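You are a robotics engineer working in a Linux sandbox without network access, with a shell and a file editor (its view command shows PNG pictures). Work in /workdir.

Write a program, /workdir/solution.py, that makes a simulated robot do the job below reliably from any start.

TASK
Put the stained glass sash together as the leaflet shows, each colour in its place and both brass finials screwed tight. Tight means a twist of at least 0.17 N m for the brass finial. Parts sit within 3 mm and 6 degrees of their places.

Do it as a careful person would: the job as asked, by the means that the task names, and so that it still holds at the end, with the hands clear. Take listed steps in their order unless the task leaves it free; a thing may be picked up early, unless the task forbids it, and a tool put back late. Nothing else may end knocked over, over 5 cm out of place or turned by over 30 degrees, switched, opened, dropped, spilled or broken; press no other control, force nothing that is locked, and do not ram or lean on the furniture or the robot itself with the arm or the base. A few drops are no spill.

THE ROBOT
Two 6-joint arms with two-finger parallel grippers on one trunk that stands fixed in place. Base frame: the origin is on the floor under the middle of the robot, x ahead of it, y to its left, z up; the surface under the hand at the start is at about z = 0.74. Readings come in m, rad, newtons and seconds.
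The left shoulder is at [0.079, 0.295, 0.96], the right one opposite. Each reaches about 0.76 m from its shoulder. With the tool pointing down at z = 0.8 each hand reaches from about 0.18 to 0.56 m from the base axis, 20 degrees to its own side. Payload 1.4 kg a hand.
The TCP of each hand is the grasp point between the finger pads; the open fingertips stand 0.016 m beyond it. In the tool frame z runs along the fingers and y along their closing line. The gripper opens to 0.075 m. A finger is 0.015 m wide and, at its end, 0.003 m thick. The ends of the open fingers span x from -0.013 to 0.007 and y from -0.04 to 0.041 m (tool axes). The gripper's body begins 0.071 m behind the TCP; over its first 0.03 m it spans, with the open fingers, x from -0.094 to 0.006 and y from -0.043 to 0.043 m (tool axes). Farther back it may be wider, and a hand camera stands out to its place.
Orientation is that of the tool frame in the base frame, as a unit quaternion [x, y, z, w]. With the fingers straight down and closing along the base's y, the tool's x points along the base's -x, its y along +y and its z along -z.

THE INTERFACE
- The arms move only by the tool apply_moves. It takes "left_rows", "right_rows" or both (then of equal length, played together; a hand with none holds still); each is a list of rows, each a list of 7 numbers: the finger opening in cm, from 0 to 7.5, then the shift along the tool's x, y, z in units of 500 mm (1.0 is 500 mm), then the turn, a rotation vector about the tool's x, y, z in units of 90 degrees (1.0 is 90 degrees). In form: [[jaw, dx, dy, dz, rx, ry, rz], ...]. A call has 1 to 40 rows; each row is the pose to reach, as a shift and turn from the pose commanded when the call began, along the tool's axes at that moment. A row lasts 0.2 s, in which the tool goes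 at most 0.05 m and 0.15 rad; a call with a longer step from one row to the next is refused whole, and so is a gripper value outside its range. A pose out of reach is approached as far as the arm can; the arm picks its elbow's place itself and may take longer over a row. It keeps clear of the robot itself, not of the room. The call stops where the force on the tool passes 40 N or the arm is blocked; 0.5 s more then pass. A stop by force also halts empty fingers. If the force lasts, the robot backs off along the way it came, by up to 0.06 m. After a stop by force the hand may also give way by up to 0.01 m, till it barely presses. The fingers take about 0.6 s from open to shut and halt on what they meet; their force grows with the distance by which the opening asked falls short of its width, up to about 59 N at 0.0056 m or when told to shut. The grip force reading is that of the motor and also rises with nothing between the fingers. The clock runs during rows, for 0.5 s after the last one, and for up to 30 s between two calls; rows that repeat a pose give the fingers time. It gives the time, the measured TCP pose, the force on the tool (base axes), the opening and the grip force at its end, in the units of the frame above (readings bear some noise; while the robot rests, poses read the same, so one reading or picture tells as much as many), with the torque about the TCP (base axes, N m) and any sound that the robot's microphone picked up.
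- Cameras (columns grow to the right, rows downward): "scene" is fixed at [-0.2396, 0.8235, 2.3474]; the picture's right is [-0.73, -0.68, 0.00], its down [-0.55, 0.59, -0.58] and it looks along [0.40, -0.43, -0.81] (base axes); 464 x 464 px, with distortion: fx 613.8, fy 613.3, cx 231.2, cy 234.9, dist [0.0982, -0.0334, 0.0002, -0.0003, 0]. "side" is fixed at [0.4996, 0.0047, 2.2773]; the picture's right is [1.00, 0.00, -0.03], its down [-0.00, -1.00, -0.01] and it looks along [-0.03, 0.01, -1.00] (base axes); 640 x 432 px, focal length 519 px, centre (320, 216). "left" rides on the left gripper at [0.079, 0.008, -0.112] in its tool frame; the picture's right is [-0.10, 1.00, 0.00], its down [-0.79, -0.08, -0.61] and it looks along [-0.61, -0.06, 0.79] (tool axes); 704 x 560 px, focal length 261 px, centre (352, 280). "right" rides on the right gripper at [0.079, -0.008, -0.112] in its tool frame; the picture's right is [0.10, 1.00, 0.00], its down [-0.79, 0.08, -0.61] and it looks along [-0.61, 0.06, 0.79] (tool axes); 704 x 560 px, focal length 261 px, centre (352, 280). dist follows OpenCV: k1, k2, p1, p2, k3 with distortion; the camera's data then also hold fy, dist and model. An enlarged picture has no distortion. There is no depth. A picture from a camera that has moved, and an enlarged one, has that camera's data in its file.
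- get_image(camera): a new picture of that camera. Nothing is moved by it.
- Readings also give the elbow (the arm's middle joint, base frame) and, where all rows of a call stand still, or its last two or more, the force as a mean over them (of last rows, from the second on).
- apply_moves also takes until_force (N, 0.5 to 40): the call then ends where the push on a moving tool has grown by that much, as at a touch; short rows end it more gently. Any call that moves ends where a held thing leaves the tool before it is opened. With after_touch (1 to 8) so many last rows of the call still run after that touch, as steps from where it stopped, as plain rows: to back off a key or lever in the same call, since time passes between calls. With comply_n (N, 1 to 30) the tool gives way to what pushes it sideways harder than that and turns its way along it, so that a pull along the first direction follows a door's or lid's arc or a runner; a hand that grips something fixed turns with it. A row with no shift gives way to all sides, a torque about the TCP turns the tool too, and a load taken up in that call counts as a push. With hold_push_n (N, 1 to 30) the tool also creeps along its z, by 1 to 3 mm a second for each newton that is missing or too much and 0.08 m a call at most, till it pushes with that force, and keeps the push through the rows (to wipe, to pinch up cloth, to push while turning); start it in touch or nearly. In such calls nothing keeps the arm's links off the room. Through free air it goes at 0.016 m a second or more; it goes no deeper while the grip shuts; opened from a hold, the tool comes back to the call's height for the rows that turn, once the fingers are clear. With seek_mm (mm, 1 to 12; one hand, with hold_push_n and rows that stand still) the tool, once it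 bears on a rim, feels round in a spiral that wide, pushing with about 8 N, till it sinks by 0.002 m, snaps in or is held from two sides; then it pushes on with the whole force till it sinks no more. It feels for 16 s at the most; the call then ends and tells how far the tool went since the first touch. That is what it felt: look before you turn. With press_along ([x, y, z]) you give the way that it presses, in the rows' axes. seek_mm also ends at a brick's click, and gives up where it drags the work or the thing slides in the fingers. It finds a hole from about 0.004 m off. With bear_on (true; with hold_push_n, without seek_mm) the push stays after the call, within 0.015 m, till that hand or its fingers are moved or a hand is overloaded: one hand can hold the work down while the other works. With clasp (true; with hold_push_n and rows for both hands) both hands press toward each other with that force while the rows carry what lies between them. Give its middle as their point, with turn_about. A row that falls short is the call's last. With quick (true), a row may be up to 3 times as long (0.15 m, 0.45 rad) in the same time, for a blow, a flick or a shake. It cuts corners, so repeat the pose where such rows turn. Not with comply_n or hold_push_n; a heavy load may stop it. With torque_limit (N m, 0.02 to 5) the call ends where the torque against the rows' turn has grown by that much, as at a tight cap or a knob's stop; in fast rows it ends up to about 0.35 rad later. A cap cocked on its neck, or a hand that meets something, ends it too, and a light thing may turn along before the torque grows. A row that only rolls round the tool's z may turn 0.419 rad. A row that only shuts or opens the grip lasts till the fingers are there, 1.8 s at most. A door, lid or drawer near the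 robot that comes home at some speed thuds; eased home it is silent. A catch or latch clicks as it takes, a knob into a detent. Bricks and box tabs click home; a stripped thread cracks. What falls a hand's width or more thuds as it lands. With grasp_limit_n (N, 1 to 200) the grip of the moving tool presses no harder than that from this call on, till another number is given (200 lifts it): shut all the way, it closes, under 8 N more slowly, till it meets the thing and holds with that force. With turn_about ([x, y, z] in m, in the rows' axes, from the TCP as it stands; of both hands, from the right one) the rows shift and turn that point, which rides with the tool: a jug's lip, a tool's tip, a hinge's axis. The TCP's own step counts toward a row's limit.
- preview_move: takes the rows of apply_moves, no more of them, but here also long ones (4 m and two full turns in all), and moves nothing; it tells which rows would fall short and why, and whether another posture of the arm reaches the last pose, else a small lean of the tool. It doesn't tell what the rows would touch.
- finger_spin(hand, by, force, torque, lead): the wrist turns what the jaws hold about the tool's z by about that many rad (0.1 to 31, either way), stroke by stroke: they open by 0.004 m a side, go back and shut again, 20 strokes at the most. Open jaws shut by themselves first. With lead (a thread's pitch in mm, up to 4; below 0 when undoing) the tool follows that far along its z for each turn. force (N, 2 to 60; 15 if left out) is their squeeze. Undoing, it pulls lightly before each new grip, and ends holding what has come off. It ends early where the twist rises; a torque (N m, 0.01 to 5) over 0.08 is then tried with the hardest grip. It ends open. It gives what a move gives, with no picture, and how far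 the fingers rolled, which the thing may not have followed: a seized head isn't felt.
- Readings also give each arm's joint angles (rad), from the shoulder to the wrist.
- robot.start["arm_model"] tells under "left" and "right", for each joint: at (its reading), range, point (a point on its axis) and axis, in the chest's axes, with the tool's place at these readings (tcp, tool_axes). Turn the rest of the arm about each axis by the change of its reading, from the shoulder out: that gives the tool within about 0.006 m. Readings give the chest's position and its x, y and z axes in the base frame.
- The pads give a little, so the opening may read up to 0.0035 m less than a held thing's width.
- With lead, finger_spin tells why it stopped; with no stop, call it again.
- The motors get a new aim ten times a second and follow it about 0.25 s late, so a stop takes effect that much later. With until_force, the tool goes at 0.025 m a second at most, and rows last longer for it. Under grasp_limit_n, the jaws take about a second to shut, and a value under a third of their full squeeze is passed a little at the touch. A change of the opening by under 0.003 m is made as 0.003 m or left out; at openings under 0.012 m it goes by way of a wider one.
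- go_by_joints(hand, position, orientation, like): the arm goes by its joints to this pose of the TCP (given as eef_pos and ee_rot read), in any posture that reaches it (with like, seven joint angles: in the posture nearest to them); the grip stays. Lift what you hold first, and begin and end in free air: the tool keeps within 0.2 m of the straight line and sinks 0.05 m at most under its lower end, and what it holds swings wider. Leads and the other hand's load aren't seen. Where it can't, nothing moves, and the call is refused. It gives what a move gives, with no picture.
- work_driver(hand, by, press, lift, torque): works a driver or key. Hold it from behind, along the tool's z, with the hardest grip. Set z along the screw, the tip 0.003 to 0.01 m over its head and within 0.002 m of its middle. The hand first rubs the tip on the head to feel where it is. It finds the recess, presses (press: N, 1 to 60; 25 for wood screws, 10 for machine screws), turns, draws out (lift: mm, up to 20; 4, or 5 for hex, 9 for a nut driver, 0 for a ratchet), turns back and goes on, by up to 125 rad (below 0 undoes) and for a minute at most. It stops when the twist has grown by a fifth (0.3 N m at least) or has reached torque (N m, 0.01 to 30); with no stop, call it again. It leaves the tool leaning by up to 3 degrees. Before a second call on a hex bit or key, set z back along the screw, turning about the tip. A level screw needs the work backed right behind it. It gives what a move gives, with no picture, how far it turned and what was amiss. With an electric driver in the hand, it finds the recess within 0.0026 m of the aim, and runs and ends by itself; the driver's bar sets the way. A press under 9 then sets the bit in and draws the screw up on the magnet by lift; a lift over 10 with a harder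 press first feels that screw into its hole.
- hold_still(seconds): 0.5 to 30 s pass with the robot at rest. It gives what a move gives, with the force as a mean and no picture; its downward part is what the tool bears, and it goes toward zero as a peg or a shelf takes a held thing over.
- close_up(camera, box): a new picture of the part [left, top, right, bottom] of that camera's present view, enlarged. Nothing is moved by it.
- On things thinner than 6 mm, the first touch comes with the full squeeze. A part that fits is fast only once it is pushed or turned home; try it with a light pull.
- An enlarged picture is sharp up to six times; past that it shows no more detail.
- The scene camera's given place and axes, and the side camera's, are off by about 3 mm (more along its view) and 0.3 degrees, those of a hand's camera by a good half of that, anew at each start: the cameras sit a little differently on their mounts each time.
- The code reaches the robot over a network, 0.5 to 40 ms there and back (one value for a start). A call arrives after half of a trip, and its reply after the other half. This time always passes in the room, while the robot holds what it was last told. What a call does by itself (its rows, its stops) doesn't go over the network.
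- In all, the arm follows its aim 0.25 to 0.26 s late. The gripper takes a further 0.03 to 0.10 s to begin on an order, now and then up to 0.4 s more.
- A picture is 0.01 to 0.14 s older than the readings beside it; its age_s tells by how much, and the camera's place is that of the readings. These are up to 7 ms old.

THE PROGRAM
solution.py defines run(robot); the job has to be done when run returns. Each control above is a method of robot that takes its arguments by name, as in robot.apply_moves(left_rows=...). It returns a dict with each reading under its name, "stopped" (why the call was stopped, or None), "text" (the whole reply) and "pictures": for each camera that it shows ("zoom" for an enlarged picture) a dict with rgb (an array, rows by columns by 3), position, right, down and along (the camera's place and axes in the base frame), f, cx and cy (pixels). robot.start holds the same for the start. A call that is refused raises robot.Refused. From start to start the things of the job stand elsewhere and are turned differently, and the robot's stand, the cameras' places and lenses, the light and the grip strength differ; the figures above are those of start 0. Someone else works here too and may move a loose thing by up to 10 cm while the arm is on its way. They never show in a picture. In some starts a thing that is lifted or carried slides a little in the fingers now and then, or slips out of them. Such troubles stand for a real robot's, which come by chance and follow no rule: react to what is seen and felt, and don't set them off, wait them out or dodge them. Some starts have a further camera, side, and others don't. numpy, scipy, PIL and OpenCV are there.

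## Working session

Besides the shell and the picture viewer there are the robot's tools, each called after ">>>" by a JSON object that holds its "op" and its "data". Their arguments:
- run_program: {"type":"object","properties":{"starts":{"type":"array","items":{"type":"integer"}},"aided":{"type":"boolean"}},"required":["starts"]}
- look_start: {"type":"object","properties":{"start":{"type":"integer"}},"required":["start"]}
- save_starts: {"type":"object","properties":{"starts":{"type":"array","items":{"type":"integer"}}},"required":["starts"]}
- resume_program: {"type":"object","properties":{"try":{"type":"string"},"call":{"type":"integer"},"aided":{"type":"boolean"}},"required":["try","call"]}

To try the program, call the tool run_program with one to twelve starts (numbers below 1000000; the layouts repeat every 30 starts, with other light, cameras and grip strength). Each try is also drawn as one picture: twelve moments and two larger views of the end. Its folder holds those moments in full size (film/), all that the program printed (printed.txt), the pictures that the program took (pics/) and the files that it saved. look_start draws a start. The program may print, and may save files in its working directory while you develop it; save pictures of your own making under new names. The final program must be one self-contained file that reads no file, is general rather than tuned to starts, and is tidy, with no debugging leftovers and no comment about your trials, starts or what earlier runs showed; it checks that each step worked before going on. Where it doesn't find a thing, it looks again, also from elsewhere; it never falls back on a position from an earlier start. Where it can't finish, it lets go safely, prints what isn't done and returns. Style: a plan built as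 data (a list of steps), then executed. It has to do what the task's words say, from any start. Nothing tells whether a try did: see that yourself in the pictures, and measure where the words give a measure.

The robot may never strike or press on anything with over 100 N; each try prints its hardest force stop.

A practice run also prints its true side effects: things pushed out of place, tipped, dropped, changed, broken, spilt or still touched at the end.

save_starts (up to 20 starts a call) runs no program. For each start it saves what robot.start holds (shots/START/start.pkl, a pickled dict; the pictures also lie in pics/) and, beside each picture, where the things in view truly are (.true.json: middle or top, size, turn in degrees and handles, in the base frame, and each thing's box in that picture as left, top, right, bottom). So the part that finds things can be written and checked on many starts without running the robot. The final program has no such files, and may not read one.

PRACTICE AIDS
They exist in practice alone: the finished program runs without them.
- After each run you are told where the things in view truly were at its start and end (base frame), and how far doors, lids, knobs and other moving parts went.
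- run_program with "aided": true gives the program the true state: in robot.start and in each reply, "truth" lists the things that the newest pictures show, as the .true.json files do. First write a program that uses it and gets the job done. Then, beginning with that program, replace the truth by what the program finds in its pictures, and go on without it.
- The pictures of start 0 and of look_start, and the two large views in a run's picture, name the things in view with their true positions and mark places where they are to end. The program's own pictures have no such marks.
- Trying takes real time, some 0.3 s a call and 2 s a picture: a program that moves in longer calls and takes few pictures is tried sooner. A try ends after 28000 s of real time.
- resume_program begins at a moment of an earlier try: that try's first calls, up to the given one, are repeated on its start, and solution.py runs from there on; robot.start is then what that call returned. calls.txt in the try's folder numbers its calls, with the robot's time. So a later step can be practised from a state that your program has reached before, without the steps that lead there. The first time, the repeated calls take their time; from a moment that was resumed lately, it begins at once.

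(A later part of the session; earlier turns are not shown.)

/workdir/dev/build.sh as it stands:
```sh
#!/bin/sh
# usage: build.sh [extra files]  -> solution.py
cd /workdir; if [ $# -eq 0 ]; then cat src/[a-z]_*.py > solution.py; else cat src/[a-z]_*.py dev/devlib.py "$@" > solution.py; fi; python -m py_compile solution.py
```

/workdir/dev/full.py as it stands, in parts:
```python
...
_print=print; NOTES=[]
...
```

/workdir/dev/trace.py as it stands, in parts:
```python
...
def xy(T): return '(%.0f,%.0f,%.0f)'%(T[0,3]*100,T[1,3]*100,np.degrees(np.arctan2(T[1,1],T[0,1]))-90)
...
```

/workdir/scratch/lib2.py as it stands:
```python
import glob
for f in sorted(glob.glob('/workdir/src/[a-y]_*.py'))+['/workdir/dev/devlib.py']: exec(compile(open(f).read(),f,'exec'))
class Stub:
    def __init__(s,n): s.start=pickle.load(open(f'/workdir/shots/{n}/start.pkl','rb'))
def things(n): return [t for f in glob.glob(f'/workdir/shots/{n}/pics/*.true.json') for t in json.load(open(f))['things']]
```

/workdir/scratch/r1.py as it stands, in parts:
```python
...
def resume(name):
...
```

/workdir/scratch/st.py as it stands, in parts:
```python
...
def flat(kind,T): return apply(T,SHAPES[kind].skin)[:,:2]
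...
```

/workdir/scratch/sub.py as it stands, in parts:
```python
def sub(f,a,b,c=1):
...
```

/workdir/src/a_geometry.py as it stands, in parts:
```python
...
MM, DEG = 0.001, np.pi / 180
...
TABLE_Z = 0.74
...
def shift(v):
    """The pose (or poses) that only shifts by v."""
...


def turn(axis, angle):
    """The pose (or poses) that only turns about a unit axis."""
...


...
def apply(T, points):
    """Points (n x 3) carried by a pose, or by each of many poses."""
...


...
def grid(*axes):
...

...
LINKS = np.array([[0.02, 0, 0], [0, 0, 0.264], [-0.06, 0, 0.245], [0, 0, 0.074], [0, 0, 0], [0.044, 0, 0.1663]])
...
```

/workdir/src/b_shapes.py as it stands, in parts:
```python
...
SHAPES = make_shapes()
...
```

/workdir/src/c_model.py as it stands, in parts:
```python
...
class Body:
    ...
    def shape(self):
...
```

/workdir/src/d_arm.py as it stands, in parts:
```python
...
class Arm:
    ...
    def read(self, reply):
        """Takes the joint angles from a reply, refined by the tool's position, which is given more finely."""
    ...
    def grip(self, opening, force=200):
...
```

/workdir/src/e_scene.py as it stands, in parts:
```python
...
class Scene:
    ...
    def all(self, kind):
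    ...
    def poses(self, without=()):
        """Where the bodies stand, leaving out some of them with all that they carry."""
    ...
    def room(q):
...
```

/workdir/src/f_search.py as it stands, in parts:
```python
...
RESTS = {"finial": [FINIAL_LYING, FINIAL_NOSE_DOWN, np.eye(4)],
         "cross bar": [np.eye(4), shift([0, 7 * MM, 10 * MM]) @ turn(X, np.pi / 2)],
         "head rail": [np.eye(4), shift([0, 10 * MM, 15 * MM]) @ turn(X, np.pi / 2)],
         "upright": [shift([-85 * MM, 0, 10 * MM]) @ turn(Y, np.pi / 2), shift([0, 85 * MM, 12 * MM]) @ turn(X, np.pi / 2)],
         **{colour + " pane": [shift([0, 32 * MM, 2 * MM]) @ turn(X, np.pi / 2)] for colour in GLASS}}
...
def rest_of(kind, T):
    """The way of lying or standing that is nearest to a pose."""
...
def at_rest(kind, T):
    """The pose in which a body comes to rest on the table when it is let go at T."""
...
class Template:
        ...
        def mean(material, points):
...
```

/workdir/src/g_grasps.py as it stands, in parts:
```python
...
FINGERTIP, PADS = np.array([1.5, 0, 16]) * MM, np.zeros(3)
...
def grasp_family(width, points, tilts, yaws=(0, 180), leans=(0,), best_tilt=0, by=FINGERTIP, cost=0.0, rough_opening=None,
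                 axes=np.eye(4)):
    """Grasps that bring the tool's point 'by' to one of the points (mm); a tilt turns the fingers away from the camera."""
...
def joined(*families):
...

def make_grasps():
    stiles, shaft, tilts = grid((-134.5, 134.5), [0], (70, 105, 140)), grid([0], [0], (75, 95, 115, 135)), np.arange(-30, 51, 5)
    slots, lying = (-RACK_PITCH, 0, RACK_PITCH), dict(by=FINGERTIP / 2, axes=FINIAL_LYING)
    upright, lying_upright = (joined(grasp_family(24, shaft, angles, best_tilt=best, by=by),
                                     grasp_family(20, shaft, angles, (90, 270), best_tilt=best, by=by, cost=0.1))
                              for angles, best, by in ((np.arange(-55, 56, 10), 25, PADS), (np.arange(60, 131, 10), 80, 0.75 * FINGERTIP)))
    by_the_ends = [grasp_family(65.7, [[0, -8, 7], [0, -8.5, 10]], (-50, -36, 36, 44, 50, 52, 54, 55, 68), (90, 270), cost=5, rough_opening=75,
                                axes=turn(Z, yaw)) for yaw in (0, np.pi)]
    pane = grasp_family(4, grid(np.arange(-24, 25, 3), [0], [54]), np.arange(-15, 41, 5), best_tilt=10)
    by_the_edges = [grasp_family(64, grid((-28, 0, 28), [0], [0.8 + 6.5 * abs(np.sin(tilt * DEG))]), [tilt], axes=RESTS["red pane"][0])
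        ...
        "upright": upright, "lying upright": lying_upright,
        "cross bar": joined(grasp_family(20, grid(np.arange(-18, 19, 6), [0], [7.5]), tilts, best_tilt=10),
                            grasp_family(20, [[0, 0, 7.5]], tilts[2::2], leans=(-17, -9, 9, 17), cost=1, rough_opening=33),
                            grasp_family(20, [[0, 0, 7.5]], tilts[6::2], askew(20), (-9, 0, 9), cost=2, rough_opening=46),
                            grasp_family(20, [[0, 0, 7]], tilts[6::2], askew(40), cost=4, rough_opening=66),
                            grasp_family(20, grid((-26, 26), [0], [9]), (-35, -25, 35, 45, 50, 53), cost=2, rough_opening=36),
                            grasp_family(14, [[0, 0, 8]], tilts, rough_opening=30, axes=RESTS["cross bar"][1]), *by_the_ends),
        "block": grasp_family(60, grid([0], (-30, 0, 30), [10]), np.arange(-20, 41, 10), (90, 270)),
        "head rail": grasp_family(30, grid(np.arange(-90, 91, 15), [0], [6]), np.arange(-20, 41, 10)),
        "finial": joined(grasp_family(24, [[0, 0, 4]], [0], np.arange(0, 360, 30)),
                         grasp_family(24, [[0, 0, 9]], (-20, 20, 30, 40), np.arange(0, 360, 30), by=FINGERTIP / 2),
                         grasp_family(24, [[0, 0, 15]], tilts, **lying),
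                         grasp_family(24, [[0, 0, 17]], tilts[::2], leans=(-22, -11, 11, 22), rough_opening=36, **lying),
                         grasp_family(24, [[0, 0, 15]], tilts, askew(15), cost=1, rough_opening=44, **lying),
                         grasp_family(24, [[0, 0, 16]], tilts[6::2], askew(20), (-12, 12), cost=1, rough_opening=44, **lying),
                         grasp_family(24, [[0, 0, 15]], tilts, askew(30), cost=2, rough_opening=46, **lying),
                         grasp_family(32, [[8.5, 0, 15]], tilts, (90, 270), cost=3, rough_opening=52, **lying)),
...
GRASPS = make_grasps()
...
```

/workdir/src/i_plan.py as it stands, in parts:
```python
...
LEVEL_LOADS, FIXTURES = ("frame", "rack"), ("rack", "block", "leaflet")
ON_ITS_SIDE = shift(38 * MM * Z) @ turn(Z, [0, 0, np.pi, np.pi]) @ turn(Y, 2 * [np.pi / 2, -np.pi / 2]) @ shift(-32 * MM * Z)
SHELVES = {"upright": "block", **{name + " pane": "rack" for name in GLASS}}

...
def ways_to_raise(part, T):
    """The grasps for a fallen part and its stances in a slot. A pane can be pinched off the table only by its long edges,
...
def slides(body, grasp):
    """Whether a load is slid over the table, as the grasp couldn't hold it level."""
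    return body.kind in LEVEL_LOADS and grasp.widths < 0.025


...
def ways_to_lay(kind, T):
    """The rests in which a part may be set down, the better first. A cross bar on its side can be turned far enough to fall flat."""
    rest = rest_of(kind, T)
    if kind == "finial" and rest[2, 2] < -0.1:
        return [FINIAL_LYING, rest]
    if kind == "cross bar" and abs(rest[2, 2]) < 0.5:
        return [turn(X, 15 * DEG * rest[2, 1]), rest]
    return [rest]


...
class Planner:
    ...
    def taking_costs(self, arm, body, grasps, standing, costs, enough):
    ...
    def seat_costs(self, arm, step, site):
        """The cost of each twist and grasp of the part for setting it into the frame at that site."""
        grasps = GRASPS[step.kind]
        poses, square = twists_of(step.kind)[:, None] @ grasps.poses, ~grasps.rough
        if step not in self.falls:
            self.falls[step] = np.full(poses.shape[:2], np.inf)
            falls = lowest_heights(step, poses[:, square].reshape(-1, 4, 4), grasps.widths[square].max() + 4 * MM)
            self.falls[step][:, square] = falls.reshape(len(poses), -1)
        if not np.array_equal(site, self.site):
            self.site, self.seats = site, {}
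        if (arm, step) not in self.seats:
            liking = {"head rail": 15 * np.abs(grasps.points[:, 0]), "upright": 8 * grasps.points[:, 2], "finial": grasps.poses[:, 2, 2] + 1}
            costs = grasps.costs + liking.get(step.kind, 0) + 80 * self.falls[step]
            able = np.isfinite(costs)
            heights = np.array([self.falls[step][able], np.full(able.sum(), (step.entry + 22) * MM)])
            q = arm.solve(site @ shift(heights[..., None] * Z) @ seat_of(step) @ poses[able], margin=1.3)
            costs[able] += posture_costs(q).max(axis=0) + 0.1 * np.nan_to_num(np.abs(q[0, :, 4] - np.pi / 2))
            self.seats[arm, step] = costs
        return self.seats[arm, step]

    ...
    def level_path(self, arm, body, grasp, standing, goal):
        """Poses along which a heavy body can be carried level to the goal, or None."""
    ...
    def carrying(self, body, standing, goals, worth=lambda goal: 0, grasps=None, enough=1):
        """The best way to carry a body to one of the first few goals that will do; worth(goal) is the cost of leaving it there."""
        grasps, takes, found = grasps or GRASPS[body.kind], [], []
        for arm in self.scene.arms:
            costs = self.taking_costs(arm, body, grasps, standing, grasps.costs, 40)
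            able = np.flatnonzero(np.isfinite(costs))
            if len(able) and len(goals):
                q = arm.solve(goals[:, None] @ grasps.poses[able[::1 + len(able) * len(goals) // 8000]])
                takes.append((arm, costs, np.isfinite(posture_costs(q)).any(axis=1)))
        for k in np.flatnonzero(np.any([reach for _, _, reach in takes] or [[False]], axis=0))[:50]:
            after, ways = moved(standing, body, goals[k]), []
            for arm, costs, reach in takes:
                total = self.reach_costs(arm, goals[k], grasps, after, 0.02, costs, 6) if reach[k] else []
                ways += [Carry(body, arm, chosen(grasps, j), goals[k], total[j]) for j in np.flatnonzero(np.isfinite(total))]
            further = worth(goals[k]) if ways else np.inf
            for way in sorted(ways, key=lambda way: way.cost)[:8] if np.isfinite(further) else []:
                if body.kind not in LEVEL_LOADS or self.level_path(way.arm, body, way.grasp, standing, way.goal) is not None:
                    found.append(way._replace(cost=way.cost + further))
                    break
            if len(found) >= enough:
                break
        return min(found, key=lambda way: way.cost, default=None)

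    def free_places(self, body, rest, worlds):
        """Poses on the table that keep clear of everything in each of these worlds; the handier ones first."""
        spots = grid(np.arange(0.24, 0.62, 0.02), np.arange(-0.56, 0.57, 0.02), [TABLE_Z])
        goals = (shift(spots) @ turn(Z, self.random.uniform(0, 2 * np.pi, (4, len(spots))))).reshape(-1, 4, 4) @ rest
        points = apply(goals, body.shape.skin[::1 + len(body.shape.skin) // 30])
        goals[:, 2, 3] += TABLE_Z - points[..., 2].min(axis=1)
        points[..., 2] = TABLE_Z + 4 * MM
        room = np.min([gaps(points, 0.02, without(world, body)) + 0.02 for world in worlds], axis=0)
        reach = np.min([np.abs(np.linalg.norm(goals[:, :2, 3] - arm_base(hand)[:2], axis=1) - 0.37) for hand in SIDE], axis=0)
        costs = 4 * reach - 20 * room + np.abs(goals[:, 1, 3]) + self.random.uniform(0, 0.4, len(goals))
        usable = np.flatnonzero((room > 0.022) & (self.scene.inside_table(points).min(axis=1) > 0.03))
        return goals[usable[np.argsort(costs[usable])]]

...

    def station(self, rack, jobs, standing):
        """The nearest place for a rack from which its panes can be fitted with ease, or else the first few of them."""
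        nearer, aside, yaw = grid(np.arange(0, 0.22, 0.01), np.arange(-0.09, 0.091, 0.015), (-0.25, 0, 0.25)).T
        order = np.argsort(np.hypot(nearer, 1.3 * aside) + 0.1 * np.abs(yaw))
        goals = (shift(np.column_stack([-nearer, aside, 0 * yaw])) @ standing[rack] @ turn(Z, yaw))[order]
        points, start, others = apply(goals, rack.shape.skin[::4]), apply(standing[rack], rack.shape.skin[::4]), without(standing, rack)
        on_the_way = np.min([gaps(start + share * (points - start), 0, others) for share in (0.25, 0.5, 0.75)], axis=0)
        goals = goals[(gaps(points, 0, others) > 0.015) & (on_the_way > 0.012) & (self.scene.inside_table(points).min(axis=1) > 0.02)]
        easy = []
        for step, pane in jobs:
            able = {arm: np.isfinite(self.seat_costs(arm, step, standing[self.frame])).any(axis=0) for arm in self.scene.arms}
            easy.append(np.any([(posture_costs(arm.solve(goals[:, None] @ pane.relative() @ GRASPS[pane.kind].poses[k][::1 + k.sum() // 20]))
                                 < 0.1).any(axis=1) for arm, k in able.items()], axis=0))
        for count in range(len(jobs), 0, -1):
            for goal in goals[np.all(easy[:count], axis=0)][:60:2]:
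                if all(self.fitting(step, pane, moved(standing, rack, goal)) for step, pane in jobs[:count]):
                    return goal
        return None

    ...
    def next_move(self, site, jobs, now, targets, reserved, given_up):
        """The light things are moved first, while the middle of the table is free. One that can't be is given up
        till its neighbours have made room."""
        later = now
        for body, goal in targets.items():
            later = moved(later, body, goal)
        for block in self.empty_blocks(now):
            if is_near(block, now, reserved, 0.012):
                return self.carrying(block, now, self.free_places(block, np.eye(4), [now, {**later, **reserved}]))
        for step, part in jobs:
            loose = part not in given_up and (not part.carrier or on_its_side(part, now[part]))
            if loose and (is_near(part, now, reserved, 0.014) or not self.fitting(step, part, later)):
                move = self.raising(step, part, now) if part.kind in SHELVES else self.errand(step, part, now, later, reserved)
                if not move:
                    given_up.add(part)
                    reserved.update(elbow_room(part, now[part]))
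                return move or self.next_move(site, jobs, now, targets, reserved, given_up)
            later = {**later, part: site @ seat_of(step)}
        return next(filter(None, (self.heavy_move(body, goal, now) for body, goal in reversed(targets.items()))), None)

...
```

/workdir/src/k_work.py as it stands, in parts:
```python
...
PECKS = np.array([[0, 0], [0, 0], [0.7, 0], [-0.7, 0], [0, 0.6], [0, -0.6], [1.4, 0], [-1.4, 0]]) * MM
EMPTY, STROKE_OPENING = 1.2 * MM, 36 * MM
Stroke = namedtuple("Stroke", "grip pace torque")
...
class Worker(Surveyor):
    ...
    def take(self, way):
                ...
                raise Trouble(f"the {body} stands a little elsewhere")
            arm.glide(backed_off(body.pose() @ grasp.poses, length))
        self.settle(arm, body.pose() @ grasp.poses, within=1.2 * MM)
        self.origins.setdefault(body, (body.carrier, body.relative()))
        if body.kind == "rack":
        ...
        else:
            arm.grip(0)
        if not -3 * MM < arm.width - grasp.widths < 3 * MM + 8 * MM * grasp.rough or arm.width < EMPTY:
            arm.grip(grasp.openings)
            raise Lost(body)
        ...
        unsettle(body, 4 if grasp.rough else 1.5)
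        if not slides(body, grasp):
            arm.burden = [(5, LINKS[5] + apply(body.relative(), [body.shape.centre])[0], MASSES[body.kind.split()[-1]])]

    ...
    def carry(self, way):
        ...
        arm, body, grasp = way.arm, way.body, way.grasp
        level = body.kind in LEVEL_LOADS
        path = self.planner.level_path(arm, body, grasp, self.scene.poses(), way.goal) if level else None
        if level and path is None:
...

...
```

```bash
cd /workdir; for d in runs/030* runs/032* runs/033*; do echo "== $d $(cat $d/printed.txt | tail -1 | cut -c1-60)"; grep -h '###' $d/log.txt | cut -c1-130 | head -4; done 2>/dev/null | grep -v "troubles 0" | head -90
```

```text
== runs/030_start135 done 1 of 19 troubles 4 ["Trouble('not found: finial')"]
[80 194s w770] ### Couldn't bring the frame and the parts in reach yet: the finial isn't where it was.
[156 298s w960] ### Couldn't bring the frame and the parts in reach yet: not found: finial.
[225 388s w1104] ### Couldn't bring the frame and the parts in reach yet: not found: finial.
[279 467s w1253] ### Couldn't bring the frame and the parts in reach yet: not found: finial.
== runs/030_start169 done 9 of 19 troubles 4 ["Trouble('not found: cross bar')"]
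[375 609s w1229] ### Couldn't set in the cross bar at 87.4 mm yet: the cross bar isn't where it was.
[435 729s w1476] ### Couldn't set in the cross bar at 87.4 mm yet: not found: cross bar.
[483 820s w1621] ### Couldn't set in the cross bar at 87.4 mm yet: not found: cross bar.
[532 908s w1772] ### Couldn't set in the cross bar at 87.4 mm yet: not found: cross bar.
== runs/030_start183 done 19 of 19 troubles 5 ["1024:the finial isn't where it wa
[82 171s w647] ### Couldn't bring the frame and the parts in reach yet: the finial isn't where it was.
[325 583s w1281] ### Couldn't set in the cross bar at 0 mm yet: the cross bar isn't where it was.
[549 905s w1829] ### Couldn't set in the green pane at 0 mm yet: the green pane doesn't go in.
[703 1083s w2173] ### Couldn't set in the green pane at 0 mm yet: the green pane doesn't go in.
== runs/030_start190 done 19 of 19 troubles 3 ['134:the right hand was stopped: s
[85 188s w669] ### Couldn't bring the frame and the parts in reach yet: the head rail isn't where it was.
[122 269s w804] ### Couldn't bring the frame and the parts in reach yet: the finial isn't where it was.
[134 303s w855] ### Couldn't bring the frame and the parts in reach yet: the right hand was stopped: stopped in row 10 (right hand
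== runs/030_start191 done 19 of 19 troubles 1 ["589:the finial isn't where it was
[589 1008s w1890] ### Couldn't put on the finial at -136 mm yet: the finial isn't where it was.
== runs/030_start194 done 19 of 19 troubles 2 ['78:the left hand was stopped: sto
[76 151s w506] ### Couldn't bring the frame and the parts in reach yet: the left hand was stopped: stopped in row 12 (left hand): 
[78 153s w507] ### Couldn't bring the frame and the parts in reach yet: the left hand was stopped: stopped in row 1 (left hand): t
== runs/030_start197 done 1 of 19 troubles 4 ['Lost("the finial isn\'t where it w
[44 104s w487] ### Couldn't bring the frame and the parts in reach yet: the cross bar isn't where it was.
[95 214s w692] ### Couldn't bring the frame and the parts in reach yet: the finial isn't where it was.
[113 249s w758] ### Couldn't bring the frame and the parts in reach yet: the finial isn't where it was.
[144 300s w842] ### Couldn't bring the frame and the parts in reach yet: the finial isn't where it was.
== runs/030_start200 done 19 of 19 troubles 1 ["84:the head rail isn't where it w
[84 169s w522] ### Couldn't bring the frame and the parts in reach yet: the head rail isn't where it was.
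== runs/030_start205 done 9 of 19 troubles 5 ['Lost("the cross bar isn\'t where i
[249 470s w1041] ### Couldn't set in the red pane at 0 mm yet: the frame isn't where it was.
[303 554s w1193] ### Couldn't set in the red pane at 0 mm yet: the frame isn't where it was.
[493 866s w1693] ### Couldn't set in the cross bar at 87.4 mm yet: the cross bar isn't where it was.
[504 884s w1710] ### Couldn't set in the cross bar at 87.4 mm yet: the cross bar isn't where it was.
== runs/030_start207 done 19 of 19 troubles 5 ["1127:the finial isn't where it wa
[785 1369s w2642] ### Couldn't put on the finial at 136 mm yet: the finial doesn't go in.
[868 1514s w3030] ### Couldn't put on the finial at 136 mm yet: the frame isn't where it was.
[993 1703s w3473] ### Couldn't put on the finial at 136 mm yet: the finial doesn't go in.
[1003 1725s w3517] ### Couldn't put on the finial at 136 mm yet: the finial isn't where it was.
== runs/032_start135 done 1 of 19 troubles 2 ["IndexError('list index out of rang
[80 185s w656] ### Couldn't bring the frame and the parts in reach yet: the finial isn't where it was.
[90 200s w691] ### Couldn't bring the frame and the parts in reach yet: list index out of range.
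== runs/032_start169 done 1 of 19 troubles 2 ["IndexError('list index out of rang
[79 144s w504] ### Couldn't bring the frame and the parts in reach yet: the finial isn't where it was.
[91 170s w550] ### Couldn't bring the frame and the parts in reach yet: list index out of range.
== runs/032_start197 done 19 of 19 troubles 1 ["268:the cross bar isn't where it 
[268 494s w1148] ### Couldn't set in the cross bar at -87.4 mm yet: the cross bar isn't where it was.
== runs/032_start205 done 19 of 19 troubles 2 ['512:the left hand was stopped: st
[133 254s w662] ### Couldn't bring the frame and the parts in reach yet: the frame isn't where it was.
[512 951s w2119] ### Couldn't set in the yellow pane at 87.4 mm yet: the left hand was stopped: stopped in row 4 (left hand): the 
== runs/032_start214 done 8 of 19 troubles 5 ['Trouble("the cross bar doesn\'t si
[389 660s w1535] ### Couldn't set in the cross bar at 0 mm yet: the cross bar isn't where it was.
[444 806s w1814] ### Couldn't set in the cross bar at 0 mm yet: not found: cross bar.
[532 975s w2166] ### Couldn't set in the cross bar at 0 mm yet: the cross bar doesn't sit in its place.
[571 1094s w2384] ### Couldn't set in the cross bar at 0 mm yet: the cross bar doesn't sit in its place.
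== runs/032_start228 done 19 of 19 troubles 1 ["399:the cross bar isn't where it 
[399 697s w1553] ### Couldn't set in the cross bar at 87.4 mm yet: the cross bar isn't where it was.
== runs/032_start239 done 16 of 19 troubles 4 ['Lost("the frame isn\'t where it w
[492 795s w1662] ### Couldn't set in the head rail at 0 mm yet: the head rail isn't where it was.
[571 902s w1854] ### Couldn't put on the finial at -136 mm yet: the frame isn't where it was.
[605 961s w1944] ### Couldn't put on the finial at -136 mm yet: the frame isn't where it was.
[814 1365s w2664] ### Couldn't put on the finial at 136 mm yet: the frame isn't where it was.
== runs/033_start135 done 9 of 19 troubles 3 ["Trouble('no hand can bring a cross
[78 172s w598] ### Couldn't bring the frame and the parts in reach yet: the finial isn't where it was.
[424 757s w1746] ### Couldn't set in the cross bar at 87.4 mm yet: no hand can bring a cross bar to its seat.
[424 757s w1794] ### Couldn't set in the cross bar at 87.4 mm yet: no hand can bring a cross bar to its seat.
== runs/033_start240 done 19 of 19 troubles 1 ["297:the cross bar isn't where it 
[297 506s w1082] ### Couldn't set in the cross bar at -87.4 mm yet: the cross bar isn't where it was.
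== runs/033_start241 done 19 of 19 troubles 1 ["88:the head rail isn't where it w
[88 168s w521] ### Couldn't bring the frame and the parts in reach yet: the head rail isn't where it was.
== runs/033_start245 done 19 of 19 troubles 1 ["626:the head rail isn't where it 
[626 1034s w2122] ### Couldn't set in the head rail at 0 mm yet: the head rail isn't where it was.
== runs/033_start246 done 19 of 19 troubles 1 ["333:the cross bar isn't where it 
[333 510s w1092] ### Couldn't set in the cross bar at 0 mm yet: the cross bar isn't where it was.
== runs/033_start249 done 5 of 19 troubles 4 ["Trouble('no hand can bring a red p
[74 136s w432] ### Couldn't bring the frame and the parts in reach yet: the left hand was stopped: stopped in row 7 (left hand): t
[247 478s w1070] ### Couldn't set in the red pane at 0 mm yet: the finial isn't where it was.
[270 550s w1466] ### Couldn't set in the red pane at 0 mm yet: no hand can bring a red pane to its seat.
[270 550s w1638] ### Couldn't set in the red pane at 0 mm yet: no hand can bring a red pane to its seat.
== runs/033_start252 done 19 of 19 troubles 1 ["35:the cross bar isn't where it w
[35 88s w396] ### Couldn't bring the frame and the parts in reach yet: the cross bar isn't where it was.
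== runs/033_start253 done 19 of 19 troubles 2 ["584:the head rail isn't where it 
[39 90s w384] ### Couldn't bring the frame and the parts in reach yet: the cross bar isn't where it was.
[584 915s w1933] ### Couldn't set in the head rail at 0 mm yet: the head rail isn't where it was.
```

```bash
cd /workdir; cat dev/trace.py | cut -c1-220; cat dev/mock.py | cut -c1-200
```

```text
import io,traceback,functools
LOG=open('log.txt','w') if 'Stub' not in globals() else sys.stdout
SAVE_OVERLAYS=False
class Counted:
    def __init__(s,robot,n=0): s.__dict__.update(robot=robot,n=n,start=robot.start,Refused=robot.Refused,t=0,last=None)
    def __getattr__(s,name):
        f=getattr(s.robot,name)
        def call(**k):
            s.n+=1; w=time.time(); r=f(**k); s.t=r.get('t',s.t); s.last=r; a=STATS.setdefault(name,[0,0,0]); a[0]+=1; a[1]+=round(time.time()-w,2); a[2]+=len(k.get('left_rows') or k.get('right_rows') or [])
            txt=r.get('text','')
            extra=[l for l in txt.split('\n') if not l.startswith(('t:','left_','right_','chest ')) and l.strip() and 'joints allow' not in l] if name not in ('get_image','close_up') else []
            if extra: log('   !',name,' | '.join(extra)[:400])
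            return r
        return call
STATS={}; ROBOT=[None]; T0=time.time()
def log(*a): print('[%d %.0fs w%.0f]'%(ROBOT[0].n,ROBOT[0].t,time.time()-T0),*a,file=LOG,flush=True)
class Pk(pickle.Pickler):
    def persistent_id(s,o):
        if o is ROBOT[0]: return 'robot'
        if isinstance(o,np.ndarray) and o.dtype==np.uint8 and o.ndim==3: return ('png',cv2.imencode('.jpg',o,[cv2.IMWRITE_JPEG_QUALITY,97])[1].tobytes())
        if isinstance(o,Shape): return 'shape:'+next(k for k,v in SHAPES.items() if v is o)
        if isinstance(o,type) and globals().get(o.__name__) is o: return 'class:'+o.__name__
class Upk(pickle.Unpickler):
    def persistent_load(s,p): return cv2.imdecode(np.frombuffer(p[1],np.uint8),1) if p[0]=='png' else ROBOT[0] if p=='robot' else SHAPES[p[6:]] if p[:6]=='shape:' else globals()[p[6:]]
def dump(obj,name):
    try: Pk(open(name,'wb')).dump(obj)
    except Exception as e: log('dump failed',repr(e))
def load(name):
    o=Upk(open(name,'rb')).load()
    if hasattr(o,'planner'): o.planner.least_gap=LEAST_GAPS[0]; o.planner.falls={}; o.planner.seats={}
    return o
def wrap(cls,name):
    def deco(f):
        old=getattr(cls,name); setattr(cls,name,lambda s,*a,**k: f(old,s,*a,**k)); return f
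    return deco
FITS=[]; _fit=fit
def fit(scene,views,bodies,**k):
    r=_fit(scene,views,bodies,**k); FITS.append((views,r)); return r
def in_seat(fitting): return tw(inverse(fitting.seat())@fitting.part.pose()@inverse(fitting.twist))
@wrap(Hands,'locate')
def _(old,s,bodies,arms,*a,**k):
    FITS.clear(); before=[b.pose() for b in bodies]; rel=[b.relative() for b in bodies]; ok=False
    saved=s.scene.save()
    try: r=old(s,bodies,arms,*a,**k); ok=True; return r
    finally:
        log('  look' if ok else '  LOST',''.join(a.hand[0] for a in arms),'; '.join('%s %s d%s'%(b,'/'.join('%.2f'%r.get(b,-1) for _,r in FITS),tw(inverse(T)@b.relative()).round(1)) for b,T in zip(bodies,rel)))
        if FITS and (SAVE_OVERLAYS or not ok):
            for i,v in enumerate(FITS[0][0]): overlay(s.scene,v,'o%04d_%d.jpg'%(ROBOT[0].n,i))
        if FITS and (SAVE_OVERLAYS or not ok): dump((s.scene,saved,bodies,FITS[0][0]),'loc_%04d.pkl'%ROBOT[0].n)
@wrap(Worker,'take')
def _(old,s,way):
    log('take',way.body,way.arm,'grasp',tw(way.grasp.poses).round(0),'rough' if way.grasp.rough else '','at',way.body.centre().round(3)*100); old(s,way); log('  width %.1f force %.0f'%(way.arm.width*1000,way.arm.reply[wa
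@wrap(Worker,'settle')
def _(old,s,arm,target,point=FINGERTIP,*a,**k):
    n=ROBOT[0].n; m=arm.miss(target,point); old(s,arm,target,point,*a,**k); log('  settle',ROBOT[0].n-n,m*1000,'->',arm.miss(target,point)*1000,tw(target@inverse(arm.pose()))[3:])
def traced(name):
    @wrap(Worker,name)
    def _(old,s,fitting,*a,**k):
        saved={n:getattr(Arm,n) for n in ('steer','press','glide')}; tr=[]
        for n,f in saved.items(): setattr(Arm,n,lambda a_,*b,f=f,n=n,**c: (f(a_,*b,**c),tr.append(('' if n=='steer' else n[0].upper())+'(%.1f %.1f %.1f)'%tuple(in_seat(fitting)[:3])))[0])
        r=None
        try: r=old(s,fitting,*a,**k); return r
        finally:
            for n,f in saved.items(): setattr(Arm,n,f)
            log('  '+name,r,' '.join(tr),in_seat(fitting)[3:].round(1))
traced('enter'); traced('lower')
def wrench(arm): return 'F',np.round(arm.reply[arm.hand+'_wrist_force'],1),'T',np.round(arm.reply[arm.hand+'_wrist_torque'],2)
@wrap(Worker,'twist')
def _(old,s,arm,tools,grip,*a):
    r=old(s,arm,tools,grip,*a); log('  twist',grip,r,'h %.1f'%((tools[0][2,3]-s.frame.pose()[2,3])/MM-183-20),'off',tw(inverse(tools[0])@arm.pose())[[0,1,2,5]].round(1)); return r
@wrap(Surveyor,'prove')
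def _(old,s,t,v,T,fallen):
    FITS.clear(); r=old(s,t,v,T,fallen); b=t.group[0]
    if FITS and (r or fallen): log('  prove',b,r,(T[:2,3]*100).round(0),' '.join('/'.join('%.0f'%(100*f[1].get(x,0)) for x in t.group) for f in FITS),*([b.centre()*1000,b.pose()[2,:3]] if r and fallen else []))
    if FITS and fallen: overlay(s.scene,FITS[-1][0][-1],'p%04d.jpg'%ROBOT[0].n)
    FITS.clear(); return r
@wrap(Surveyor,'overview')
def _(old,s,arm):
    r=old(s,arm); log(' overview',arm,'%.2f'%np.median(list(FITS[-1][1].values()) or [0]),[str(g[0]) for g in s.missing]); overlay(s.scene,r[0],'v%04d.jpg'%ROBOT[0].n); FITS.clear(); return r
def xy(T): return '(%.0f,%.0f,%.0f)'%(T[0,3]*100,T[1,3]*100,np.degrees(np.arctan2(T[1,1],T[0,1]))-90)
def moves_text(moves): return ' '.join(f"{m.body.kind[:3]}{m.arm.hand[0].upper()}{'~'*int(m.grasp.rough)}{'!'*int(m.body.kind=='frame' and m.grasp.widths<.025)}" for m in moves)
@wrap(Planner,'rehearse')
def _(old,s,site,*a):
    t=time.process_time(); r=old(s,site,*a); log('site',xy(site),'bad',r[1],'%.0fs'%(time.process_time()-t),moves_text(r[0])); return r
@wrap(Worker,'carry')
def _(old,s,way): log('CARRY',way.body,'to',xy(way.goal)); old(s,way); log('  down at',xy(way.body.pose()))

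class Mock:
    class Refused(Exception): pass
    def __init__(s,n):
        s.start=pickle.load(open(f'/workdir/shots/{n}/start.pkl','rb')); s.start['truth']=things(n)
        s.q={h:np.delete(s.start[h+'_joint angles'],2) for h in SIDE}; s.w={h:.075 for h in SIDE}; s.calls=0; s.rows=0; s.pics=0; s.width_of=lambda h:0.02
    def reply(s,**k):
        s.calls+=1; r=dict(stopped=None,text='',t=0,**k)
        for h in SIDE:
            r[h+'_joint angles']=np.insert(s.q[h],2,0).tolist(); r[h+'_eef_pos']=chain(h,s.q[h])[6,:3,3].tolist(); r[h+'_grip_width']=s.w[h]
            r[h+'_gripper_force']=0; r[h+'_mean force']=r[h+'_wrist_force']=r[h+'_wrist_torque']=[0,0,0]
        return r
    def apply_moves(s,left_rows=None,right_rows=None,**k):
        for h,rows in (('left',left_rows),('right',right_rows)):
            if rows is None: continue
            assert 1<=len(rows)<=40; T0=chain(h,s.q[h])[6]; P=T0; s.rows+=len(rows)
            for r in rows:
                assert 0<=r[0]<=7.5
                T=T0@as_pose(np.array(r[1:])*np.repeat([.5,np.pi/2],3)); d=as_twist(inverse(P)@T); P=T
                d=d/(3 if k.get("quick") else 1); assert np.linalg.norm(d[:3])<=.05 and (np.linalg.norm(d[3:])<=.15 or np.linalg.norm(d[3:5])<1e-3 and abs(d[5])<.419),d
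            s.q[h]=joints_for(h,T); assert not np.isnan(s.q[h]).any(); s.w[h]=r[0]/100 if r[0]>0 else s.width_of(h)
        return s.reply()
    def go_by_joints(s,hand,position,orientation,like): s.q[hand]=joints_for(hand,pose(position,Rotation.from_quat(orientation))); return s.reply()
    def hold_still(s,seconds): return s.reply()
    def finger_spin(s,**k): r=s.reply(); r['stopped']='tight'; return r
    def get_image(s,camera): s.pics+=1; return s.reply(pictures={camera:s.start['pictures'][camera]})
    def close_up(s,camera,box): s.pics+=1; return s.reply(pictures={'zoom':s.start['pictures'][camera]})
def fit(scene,views,bodies,**k): return {b:.6 for b in bodies}
def overlay(*a,**k): pass
FRICTION*=1e-3
def bore_evidence(*a): return 0.0
```

```bash
cd /workdir; grep -H "   ! " runs/02[3-9]*/log.txt runs/03*/log.txt | grep -v "026_" | grep -iv "torque grew" | sed 's/runs\///; s/\/log.txt//' | cut -c1-210 | grep -i "left the\|thud\|slip\|lost\|no longer" | head -40
```

```text
023_start110:[429 668s w1198]    ! apply_moves heard: thud | stopped in row 13 (right hand): the held thing left the tool; the commanded pose is now the measured one
023_start99:[661 1002s w1723]    ! apply_moves stopped in row 10 (right hand): the held thing left the tool; the commanded pose is now the measured one
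025_start120:[66 141s w451]    ! apply_moves stopped in row 4 (left hand): the held thing left the tool; the commanded pose is now the measured one
025_start120:[663 1231s w2478]    ! apply_moves stopped in row 13 (right hand): the held thing left the tool; the commanded pose is now the measured one
025_start124:[741 1276s w2477]    ! apply_moves stopped in row 22 (right hand): the held thing left the tool; the commanded pose is now the measured one
025_start128:[76 149s w484]    ! apply_moves stopped in row 5 (right hand): the held thing left the tool; the commanded pose is now the measured one
025_start128:[781 1288s w2505]    ! apply_moves stopped in row 11 (right hand): the held thing left the tool; the commanded pose is now the measured one
025_start131:[916 1621s w3023]    ! apply_moves stopped in row 11 (left hand): the held thing left the tool; the commanded pose is now the measured one
025_start133:[809 1439s w2650]    ! apply_moves stopped in row 11 (left hand): the held thing left the tool; the commanded pose is now the measured one
025_start143:[105 202s w668]    ! apply_moves stopped in row 4 (right hand): the held thing left the tool; the commanded pose is now the measured one
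025_start143:[587 1057s w2245]    ! apply_moves stopped in row 10 (right hand): the held thing left the tool; the commanded pose is now the measured one
030_start194:[76 151s w506]    ! apply_moves stopped in row 12 (left hand): the held thing left the tool; the commanded pose is now the measured one
030_start194:[78 153s w507]    ! apply_moves stopped in row 1 (left hand): the held thing left the tool; the commanded pose is now the measured one
031_start135:[162 332s w589]    ! apply_moves stopped in row 4 (right hand): the held thing left the tool; the commanded pose is now the measured one
031_start169:[156 320s w574]    ! apply_moves stopped in row 4 (left hand): the held thing left the tool; the commanded pose is now the measured one
031_start205:[69 161s w369]    ! apply_moves stopped in row 4 (left hand): the held thing left the tool; the commanded pose is now the measured one
032_start205:[512 951s w2119]    ! apply_moves stopped in row 4 (left hand): the held thing left the tool; the commanded pose is now the measured one
033_start245:[1068 1825s w3557]    ! apply_moves stopped in row 22 (left hand): the held thing left the tool; the commanded pose is now the measured one
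033_start245:[1079 1845s w3642]    ! apply_moves stopped in row 10 (left hand): the held thing left the tool; the commanded pose is now the measured one
033_start249:[74 136s w432]    ! apply_moves stopped in row 7 (left hand): the held thing left the tool; the commanded pose is now the measured one
```

```bash
cd /workdir; for x in 023_start110:429 025_start120:66 025_start128:76 025_start143:105 030_start194:76 032_start205:512 033_start249:74; do d=${x%:*}; n=${x#*:}; echo "== $x"; grep -B3 -A2 "^\[$n .*left the tool" runs/$d/log.txt | grep -v "left the tool" | cut -c1-150 | head -5; done; grep -A40 "^\[74 " runs/033_start249/log.txt | cut -c1-170 | grep -i "prove\|lost\|overview" | head
```

```text
== 023_start110:429
[423 655s w1181]   look r cross bar 0.62 d[ 0.  -0.2  0.   0.   0.  -0.1]
[425 657s w1183]   settle 1 [-3.9  -1.2  -3.55] -> [-0.53 -0.11  0.23] [-0.09  0.23 -0.12]
[426 658s w1184]   width 18.9 force 58
[429 668s w1198]     at install > insert > travel > follow > send
[435 677s w1207]   LOST lr cross bar 0.00/0.00/0.00 d[0. 0. 0. 0. 0. 0.]
== 025_start120:66
[62 135s w444]   look l finial 0.48/0.48 d[ 0.  -0.2  0.  -0.4  0.  -0. ]
[63 137s w445]   settle 0 [-0.05 -0.03  0.02] -> [-0.05 -0.03  0.02] [0.22 0.18 0.04]
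[64 138s w446]   width 23.5 force 59
[66 141s w452]     at prepare > carry > travel > follow > send
[70 171s w556]   LOST lr finial 0.00/0.00/0.00/0.00 d[ 0.  0. -0.  0.  0.  0.]
== 025_start128:76
[69 135s w439]   look r finial 0.47/0.47/0.48/0.47 d[ 0. -0. -0.  0. -0.  0.]
[73 139s w441]   settle 3 [ 1.16  1.47 -0.7 ] -> [-0.12 -0.19  0.83] [ 0.18 -0.17  0.04]
[74 140s w442]   width 23.1 force 58
[76 149s w484]     at prepare > carry > travel > follow > send
[82 162s w510]   LOST lr finial 0.00/0.01/0.02/0.01 d[0. 0. 0. 0. 0. 0.]
== 025_start143:105
[101 197s w663]   look r finial 0.55 d[-0.   0.1 -0.   0.1  0.   0. ]
[102 198s w664]   settle 0 [-0.31  0.27 -1.91] -> [-0.31  0.27 -1.91] [-0.02  0.15  0.21]
[103 199s w665]   width 23.6 force 51
[105 202s w668]     at prepare > carry > travel > follow > send
[111 213s w687]   LOST lr finial 0.03/0.04/0.01/0.05 d[0. 0. 0. 0. 0. 0.]
== 030_start194:76
[73 146s w501]   look l frame 0.69 d[-0.2  0.4  0.  -0.  -0.  -0.1]
[74 148s w502]   settle 0 [-0.56 -0.26  0.45] -> [-0.56 -0.26  0.45] [-0.28 -0.28  0.11]
[75 148s w503]   width 26.9 force 50
[76 151s w506]     at prepare > carry > glide > trace > follow > send
== 032_start205:512
[508 944s w2111]   look l yellow pane 0.66 d[ 0.3 -0.  -0.  -0.  -0.2 -0. ]
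[509 945s w2112]   settle 0 [ 0.08 -0.57  0.54] -> [ 0.08 -0.57  0.54] [-0.09  0.21 -0.09]
[510 946s w2113]   width 3.0 force 50
[512 951s w2119]     at install > transfer > insert > travel > follow > send
[516 957s w2130]   look lr yellow pane 0.40/0.45/0.44/0.49 d[-1.3  0.6  4.8  0.2  0.8 -4.8]
== 033_start249:74
[69 129s w424]   look l head rail 0.67 d[-0.  -0.2 -0.  -0.   0.  -0. ]
[71 130s w425]   settle 1 [-1.6   0.61 -2.06] -> [-1.05  0.22 -0.86] [ 0.15  0.29 -0.01]
[72 132s w427]   width 29.4 force 53
[74 136s w432]     at prepare > carry > travel > follow > send
[80 142s w447]   LOST lr head rail 0.00/0.00/0.00/0.04 d[0. 0. 0. 0. 0. 0.]
[80 142s w447]   LOST lr head rail 0.00/0.00/0.00/0.04 d[0. 0. 0. 0. 0. 0.]
[82 149s w452]  overview left hand 0.60 ['head rail']
[83 149s w457]   prove head rail False [47.  4.] 14 8 20 7 9 19
[84 149s w461]   prove head rail False [49. -0.] 7 15 12 14 16 10
[85 149s w464]   prove head rail False [45. 13.] 7 4 10 10 11 9
[86 149s w470]   prove head rail False [50. -4.] 7 15 16 16 14 7
[87 149s w473]   prove head rail True [47.  4.] 48 [467.46  44.89 755.  ] [-0.  1. -0.]
```

```bash
cd /workdir; cp -r src bak_src_1145; cat > /tmp/e1.py <<'EOF'
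exec(open('scratch/sub.py').read())
sub('g_grasps','''def make_grasps():
''','''def presses(kind):
    """Ways to bear on the middle of a lying part with shut fingers, in order to drag it."""
    stances = [(0, 0), (25, 0), (50, 0), (0, 40), (0, -40), (0, 55), (0, -55), (0, 66), (0, -66)]
    tops = [np.r_[box[:, :2].mean(axis=0), box[:, 2].max()] / MM for box in apply(np.array(RESTS[kind]), SHAPES[kind].box)]
    return joined(*[grasp_family(0, [top + (4 + tilt / 10 + abs(lean) / 25) * Z], [tilt], [0], [lean], cost=(lean / 45) ** 2 - (lean / 12) ** 2,
                                 rough_opening=1e-9, axes=turn(Z, yaw) @ rest)
                    for top, rest in zip(tops, RESTS[kind]) for tilt, lean in stances for yaw in np.arange(0, 360, 20) * DEG])


def make_grasps():
''')
EOF
cat scratch/sub.py; grep -n "widths\|\.openings" src/*.py | cut -c1-140 | wc -l
```

```text
def sub(f,a,b,c=1):
    f='/workdir/'+(f if '.' in f else 'src/%s.py'%f); s=open(f).read(); assert a in s,(f,a); open(f,'w').write(s.replace(a,b) if c==0 else s.replace(a,b,c))
12
```

```bash
cd /workdir; cat > /tmp/e1.py <<'EOF'
exec(open('scratch/sub.py').read())
sub('g_grasps','''def make_grasps():
''','''def presses(kind, rest):
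    """Ways to bear with shut fingers on the middle of a lying part, in order to drag it."""
    box = apply(rest, SHAPES[kind].box) / MM
    top, stances = np.r_[box[:, :2].mean(axis=0), box[:, 2].max()], [*grid((0, 25, 50), [0]), *grid([0], (-66, -55, -40, 40, 55, 66))]
    ways = joined(*[grasp_family(0, [top + (4 + tilt / 10 + abs(lean) / 25) * Z], [tilt], range(0, 360, 20), [lean], axes=rest)
                    for tilt, lean in stances])
    return ways._replace(openings=ways.widths, rough=~ways.rough)


def make_grasps():
''')
sub('g_grasps','''    return {
        "upright"''','''    rail = joined(grasp_family(30, grid(np.arange(-90, 91, 15), [0], [6]), np.arange(-20, 41, 10)),
                  grasp_family(20, grid(np.arange(-90, 91, 30), [0], [18]), np.arange(-20, 41, 10), rough_opening=36, axes=RESTS["head rail"][1]))
    return {
        "upright"''')
sub('g_grasps','''"head rail": grasp_family(30, grid(np.arange(-90, 91, 15), [0], [6]), np.arange(-20, 41, 10)),''','''"head rail": rail._replace(costs=rail.costs + 15 * np.abs(rail.points[:, 0])),''')
sub('i_plan','''{"head rail": 15 * np.abs(grasps.points[:, 0]), "upright"''','''{"upright"''')
sub('i_plan','''    return body.kind in LEVEL_LOADS and grasp.widths < 0.025
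''','''    return grasp.widths < (0.025 if body.kind in LEVEL_LOADS else 1 * MM)


def stays_level(body, grasp):
    return body.kind in LEVEL_LOADS or slides(body, grasp)
''')
sub('i_plan','''A cross bar on its side can be turned far enough to fall flat."""''','''A bar on its side can be turned far enough to fall flat."""''')
sub('i_plan','''    if kind == "cross bar" and abs(rest[2, 2]) < 0.5:
        return [turn(X, 15 * DEG * rest[2, 1]), rest]''','''    if kind in ("cross bar", "head rail") and abs(rest[2, 2]) < 0.5:
        return [*turn(X, np.array([15, 42]) * DEG * rest[2, 1]), rest]''')
sub('i_plan','''if body.kind not in LEVEL_LOADS or self.level_path(''','''if not stays_level(body, way.grasp) or self.level_path(''')
sub('i_plan','''    def free_places(self, body, rest, worlds):
        """Poses on the table that keep clear of everything in each of these worlds; the handier ones first."""
        spots = grid(np.arange(0.24, 0.62, 0.02), np.arange(-0.56, 0.57, 0.02), [TABLE_Z])
        goals = (shift(spots) @ turn(Z, self.random.uniform(0, 2 * np.pi, (4, len(spots))))).reshape(-1, 4, 4) @ rest
        points = apply(goals, body.shape.skin[::1 + len(body.shape.skin) // 30])
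        goals[:, 2, 3] += TABLE_Z - points[..., 2].min(axis=1)
        points[..., 2]''','''    def free_places(self, body, rest, worlds):
        spots = grid(np.arange(0.24, 0.62, 0.02), np.arange(-0.56, 0.57, 0.02), [TABLE_Z - apply(rest, body.shape.skin)[:, 2].min()])
        return self.handy(body, (shift(spots) @ turn(Z, self.random.uniform(0, 2 * np.pi, (4, len(spots))))).reshape(-1, 4, 4) @ rest, worlds)

    def handy(self, body, goals, worlds):
        """Those poses on the table that keep clear of everything in each of these worlds; the handier ones first."""
        points = apply(goals, body.shape.skin[::1 + len(body.shape.skin) // 30])
        points[..., 2]''')
sub('i_plan','''    def station(self, rack''','''    def dragging(self, part, now):
        """A way to drag a part that no hand can take to where one can."""
        def taken_from(T):
            return min(self.taking_costs(arm, part, grasps, {**now, part: T}, grasps.costs, 2).min() for arm in self.scene.arms)

        grasps = ways_to_raise(part, now[part])[0] if part.kind in SHELVES else GRASPS[part.kind]
        if part.kind == "finial" or np.isfinite(taken_from(now[part])):
            return None
        goals = self.handy(part, shift(grid(*[np.arange(-0.075, 0.08, 0.015)] * 2, [0])) @ now[part], [now])
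        return self.carrying(part, now, goals, lambda goal: taken_from(at_rest(part.kind, goal)),
                             presses(part.kind, rest_of(part.kind, now[part])), enough=3)

    def station(self, rack''')
sub('i_plan','''return move or self.next_move(site, jobs, now, targets, reserved, given_up)''','''return move or self.next_move(site, jobs, now, targets, reserved, given_up) or self.dragging(part, now)''')
sub('i_plan','''One that can't be is given up
        till its neighbours have made room."""''','''One that can't be taken is given up
        till its neighbours have made room, and dragged if that doesn't help."""''')
sub('k_work',''' or arm.width < EMPTY:
            arm.grip(grasp.openings)''',''' or arm.width < EMPTY < grasp.widths:
            arm.grip(grasp.openings)''')
sub('k_work','''        if not slides(body, grasp):
            arm.burden =''','''        if not grasp.widths:
            arm.burden = [(5, LINKS[5] + FINGERTIP, -DRAG_PRESS / 9.81)]
        elif not slides(body, grasp):
            arm.burden =''')
sub('k_work','''EMPTY, STROKE_OPENING = 1.2 * MM, 36 * MM''','''EMPTY, STROKE_OPENING, DRAG_PRESS = 1.2 * MM, 36 * MM, 5''')
sub('k_work','''        level = body.kind in LEVEL_LOADS
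''','''        level = stays_level(body, grasp)
''')
EOF
python /tmp/e1.py; sh dev/build.sh dev/trace.py dev/full.py; export OMP_NUM_THREADS=1; (timeout 500 python scratch/r1.py 033_start135/fail_0424.pkl 1 2>&1 | cut -c1-170 | grep -v "settle\|look" | head -30) & (timeout 500 python scratch/r1.py 033_start249/fail_0270.pkl 1 2>&1 | cut -c1-170 | grep -v "settle\|look" | head -40 > /tmp/o2.txt); wait; echo; cat /tmp/o2.txt
```

```text
[0 0s w0] TASK 9 set in the cross bar at 87.4 mm
[0 0s w4] site (37,-8,89) bad 0 1s croR~ croR~
[0 0s w4] CARRY cross bar to (64,-9,89)
[1 0s w5] take cross bar right hand grasp [ -6.  12.  29. 123.  22.  11.] rough at [71.3 -5.9 74.7]
[7 0s w5]   width 0.0 force 0
[14 0s w5]   down at (64,-9,89)
[14 0s w6] site (37,-8,89) bad 0 1s croR~
[14 0s w6] CARRY cross bar to (42,-40,83)
[14 0s w6] take cross bar right hand grasp [ -7.   6.  20.  48. 133. -18.] rough at [63.8 -8.8 74.7]
[20 0s w6]   width 20.0 force 0
[27 0s w7]   down at (42,-40,43)
[27 0s w8] site (37,-8,89) bad 0 0s 
[27 0s w8] take cross bar right hand grasp [ -4.   0.  23.   0. 160.   0.]  at [ 42.  -40.   74.7]
[33 0s w8]   width 20.0 force 0
[48 0s w9]   enter True (-0.2 0.2 79.5) (-0.1 -0.0 76.1) (-0.1 -0.0 72.7) (-0.1 -0.1 69.3) (-0.1 -0.1 66.0) [-0.1 -0.1  0. ]
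[50 0s w9]   lower True G(-0.0 0.0 26.0) G(-0.0 0.0 14.0) [ 0.  0. -0.]

[0 0s w0] TASK 5 set in the red pane at 0 mm
[0 0s w15] site (35,-4,-260) bad 3 11s 
[0 0s w26] site (35,-4,-260) bad 3 11s 
[0 0s w40] site (34,1,90) bad 3 14s fraR
[0 0s w54] site (36,4,90) bad 3 13s fraR
[0 0s w67] site (33,-4,90) bad 3 13s fraR
[0 0s w80] site (34,-3,-260) bad 3 13s fraR
[0 0s w94] site (34,-5,-260) bad 3 14s fraR
[0 0s w109] site (34,-0,-260) bad 3 14s fraR
[0 0s w119] site (35,-4,-260) bad 3 10s 
[0 0s w130] site (35,-4,-260) bad 3 11s 
[0 0s w143] site (34,1,90) bad 3 13s fraR
[0 0s w156] site (36,4,90) bad 3 13s fraR
[0 0s w171] site (33,-4,90) bad 3 14s fraR
[0 0s w184] site (34,-3,-260) bad 3 13s fraR
[0 0s w198] site (34,-5,-260) bad 3 13s fraR
[0 0s w211] site (34,-0,-260) bad 3 13s fraR
[0 0s w212] site (35,-4,-260) bad 0 1s heaR~ racR
[0 0s w212] CARRY head rail to (48,12,-214)
[1 0s w213] take head rail right hand grasp [-32.  19.  10.  90.  -0.  -0.] rough at [46.8  4.4 75.5]
[7 0s w213]   width 20.0 force 0
[14 0s w214]   down at (48,12,-214)
[14 0s w215] site (35,-4,-260) bad 0 1s racR
[14 0s w215] CARRY rack to (51,-14,-103)
[14 0s w215] take rack right hand grasp [  19.  -60.   27. -180.    0.    0.]  at [ 59.2 -13.8  75. ]
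[20 0s w218]   width 17.3 force 0
[27 0s w218]   down at (51,-14,-103)
[27 0s w218] take red pane right hand grasp [  13.   -0.   70. -177.    0.   31.]  at [ 57.1 -15.1  77.8]
[33 0s w218]   width 4.0 force 0
[48 0s w219]   enter True (-0.1 0.3 140.2) (-0.0 -0.0 136.8) (-0.1 -0.0 133.3) (-0.1 -0.0 129.9) (-0.1 -0.1 126.6) [0. 0. 0.]
[51 0s w219]   lower True G(-0.0 0.0 86.5) G(-0.0 0.0 46.5) G(-0.0 0.0 42.0) [ 0.  0. -0.]
```

```bash
cd /workdir; cat > scratch/q2.py <<'EOF'
import sys; sys.argv=sys.argv[:1]
exec(open('/workdir/scratch/r1.py').read())
W=resume('033_start249/fail_0270.pkl'); P=W.planner; sc=W.scene; st=sc.poses()
for b,T in st.items():
    if b.carrier is None: _print(b.kind, np.round(T[:3,3],3), round(np.degrees(np.arctan2(T[1,0],T[0,0]))))
b=sc.all('head rail')[0]; G=GRASPS['head rail']
for gap in (2.5,1):
  P.least_gap=gap*MM
  for arm in sc.arms: _print(arm,np.isfinite(P.taking_costs(arm,b,G,st,G.costs,40)).sum())
  for rest in ways_to_lay(b.kind,st[b]):
    goals=P.free_places(b,rest,[st]); t=time.time(); mv=P.carrying(b,st,goals); _print(gap,rest[2,:3].round(2),len(goals),mv and xy(mv.goal),time.time()-t)
EOF
OMP_NUM_THREADS=1 python scratch/q2.py 2>&1 | tail -30
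```

```text
frame [ 0.35 -0.04  0.74] 100
rack [0.5  0.4  0.74] 77
rack [ 0.59 -0.14  0.74] -88
block [0.38 0.52 0.74] -92
cross bar [ 0.44 -0.3   0.74] 2
cross bar [0.34 0.35 0.74] 100
finial [0.25 0.18 0.75] -97
cross bar [ 0.42 -0.38  0.74] -43
leaflet [ 0.72 -0.27  0.74] -90
head rail [0.46 0.04 0.76] 107
finial [0.42 0.25 0.75] -80
left hand 28
right hand 21
2.5 [0.   0.26 0.97] 236 None 0.12379097938537598
2.5 [0.   0.67 0.74] 265 None 0.9609198570251465
2.5 [0. 1. 0.] 269 (43,13,-225) 0.08131742477416992
left hand 28
right hand 25
1 [0.   0.26 0.97] 243 None 0.13587594032287598
1 [0.   0.67 0.74] 284 (48,12,73) 0.10315275192260742
1 [0. 1. 0.] 277 (43,13,-212) 0.08126044273376465
```

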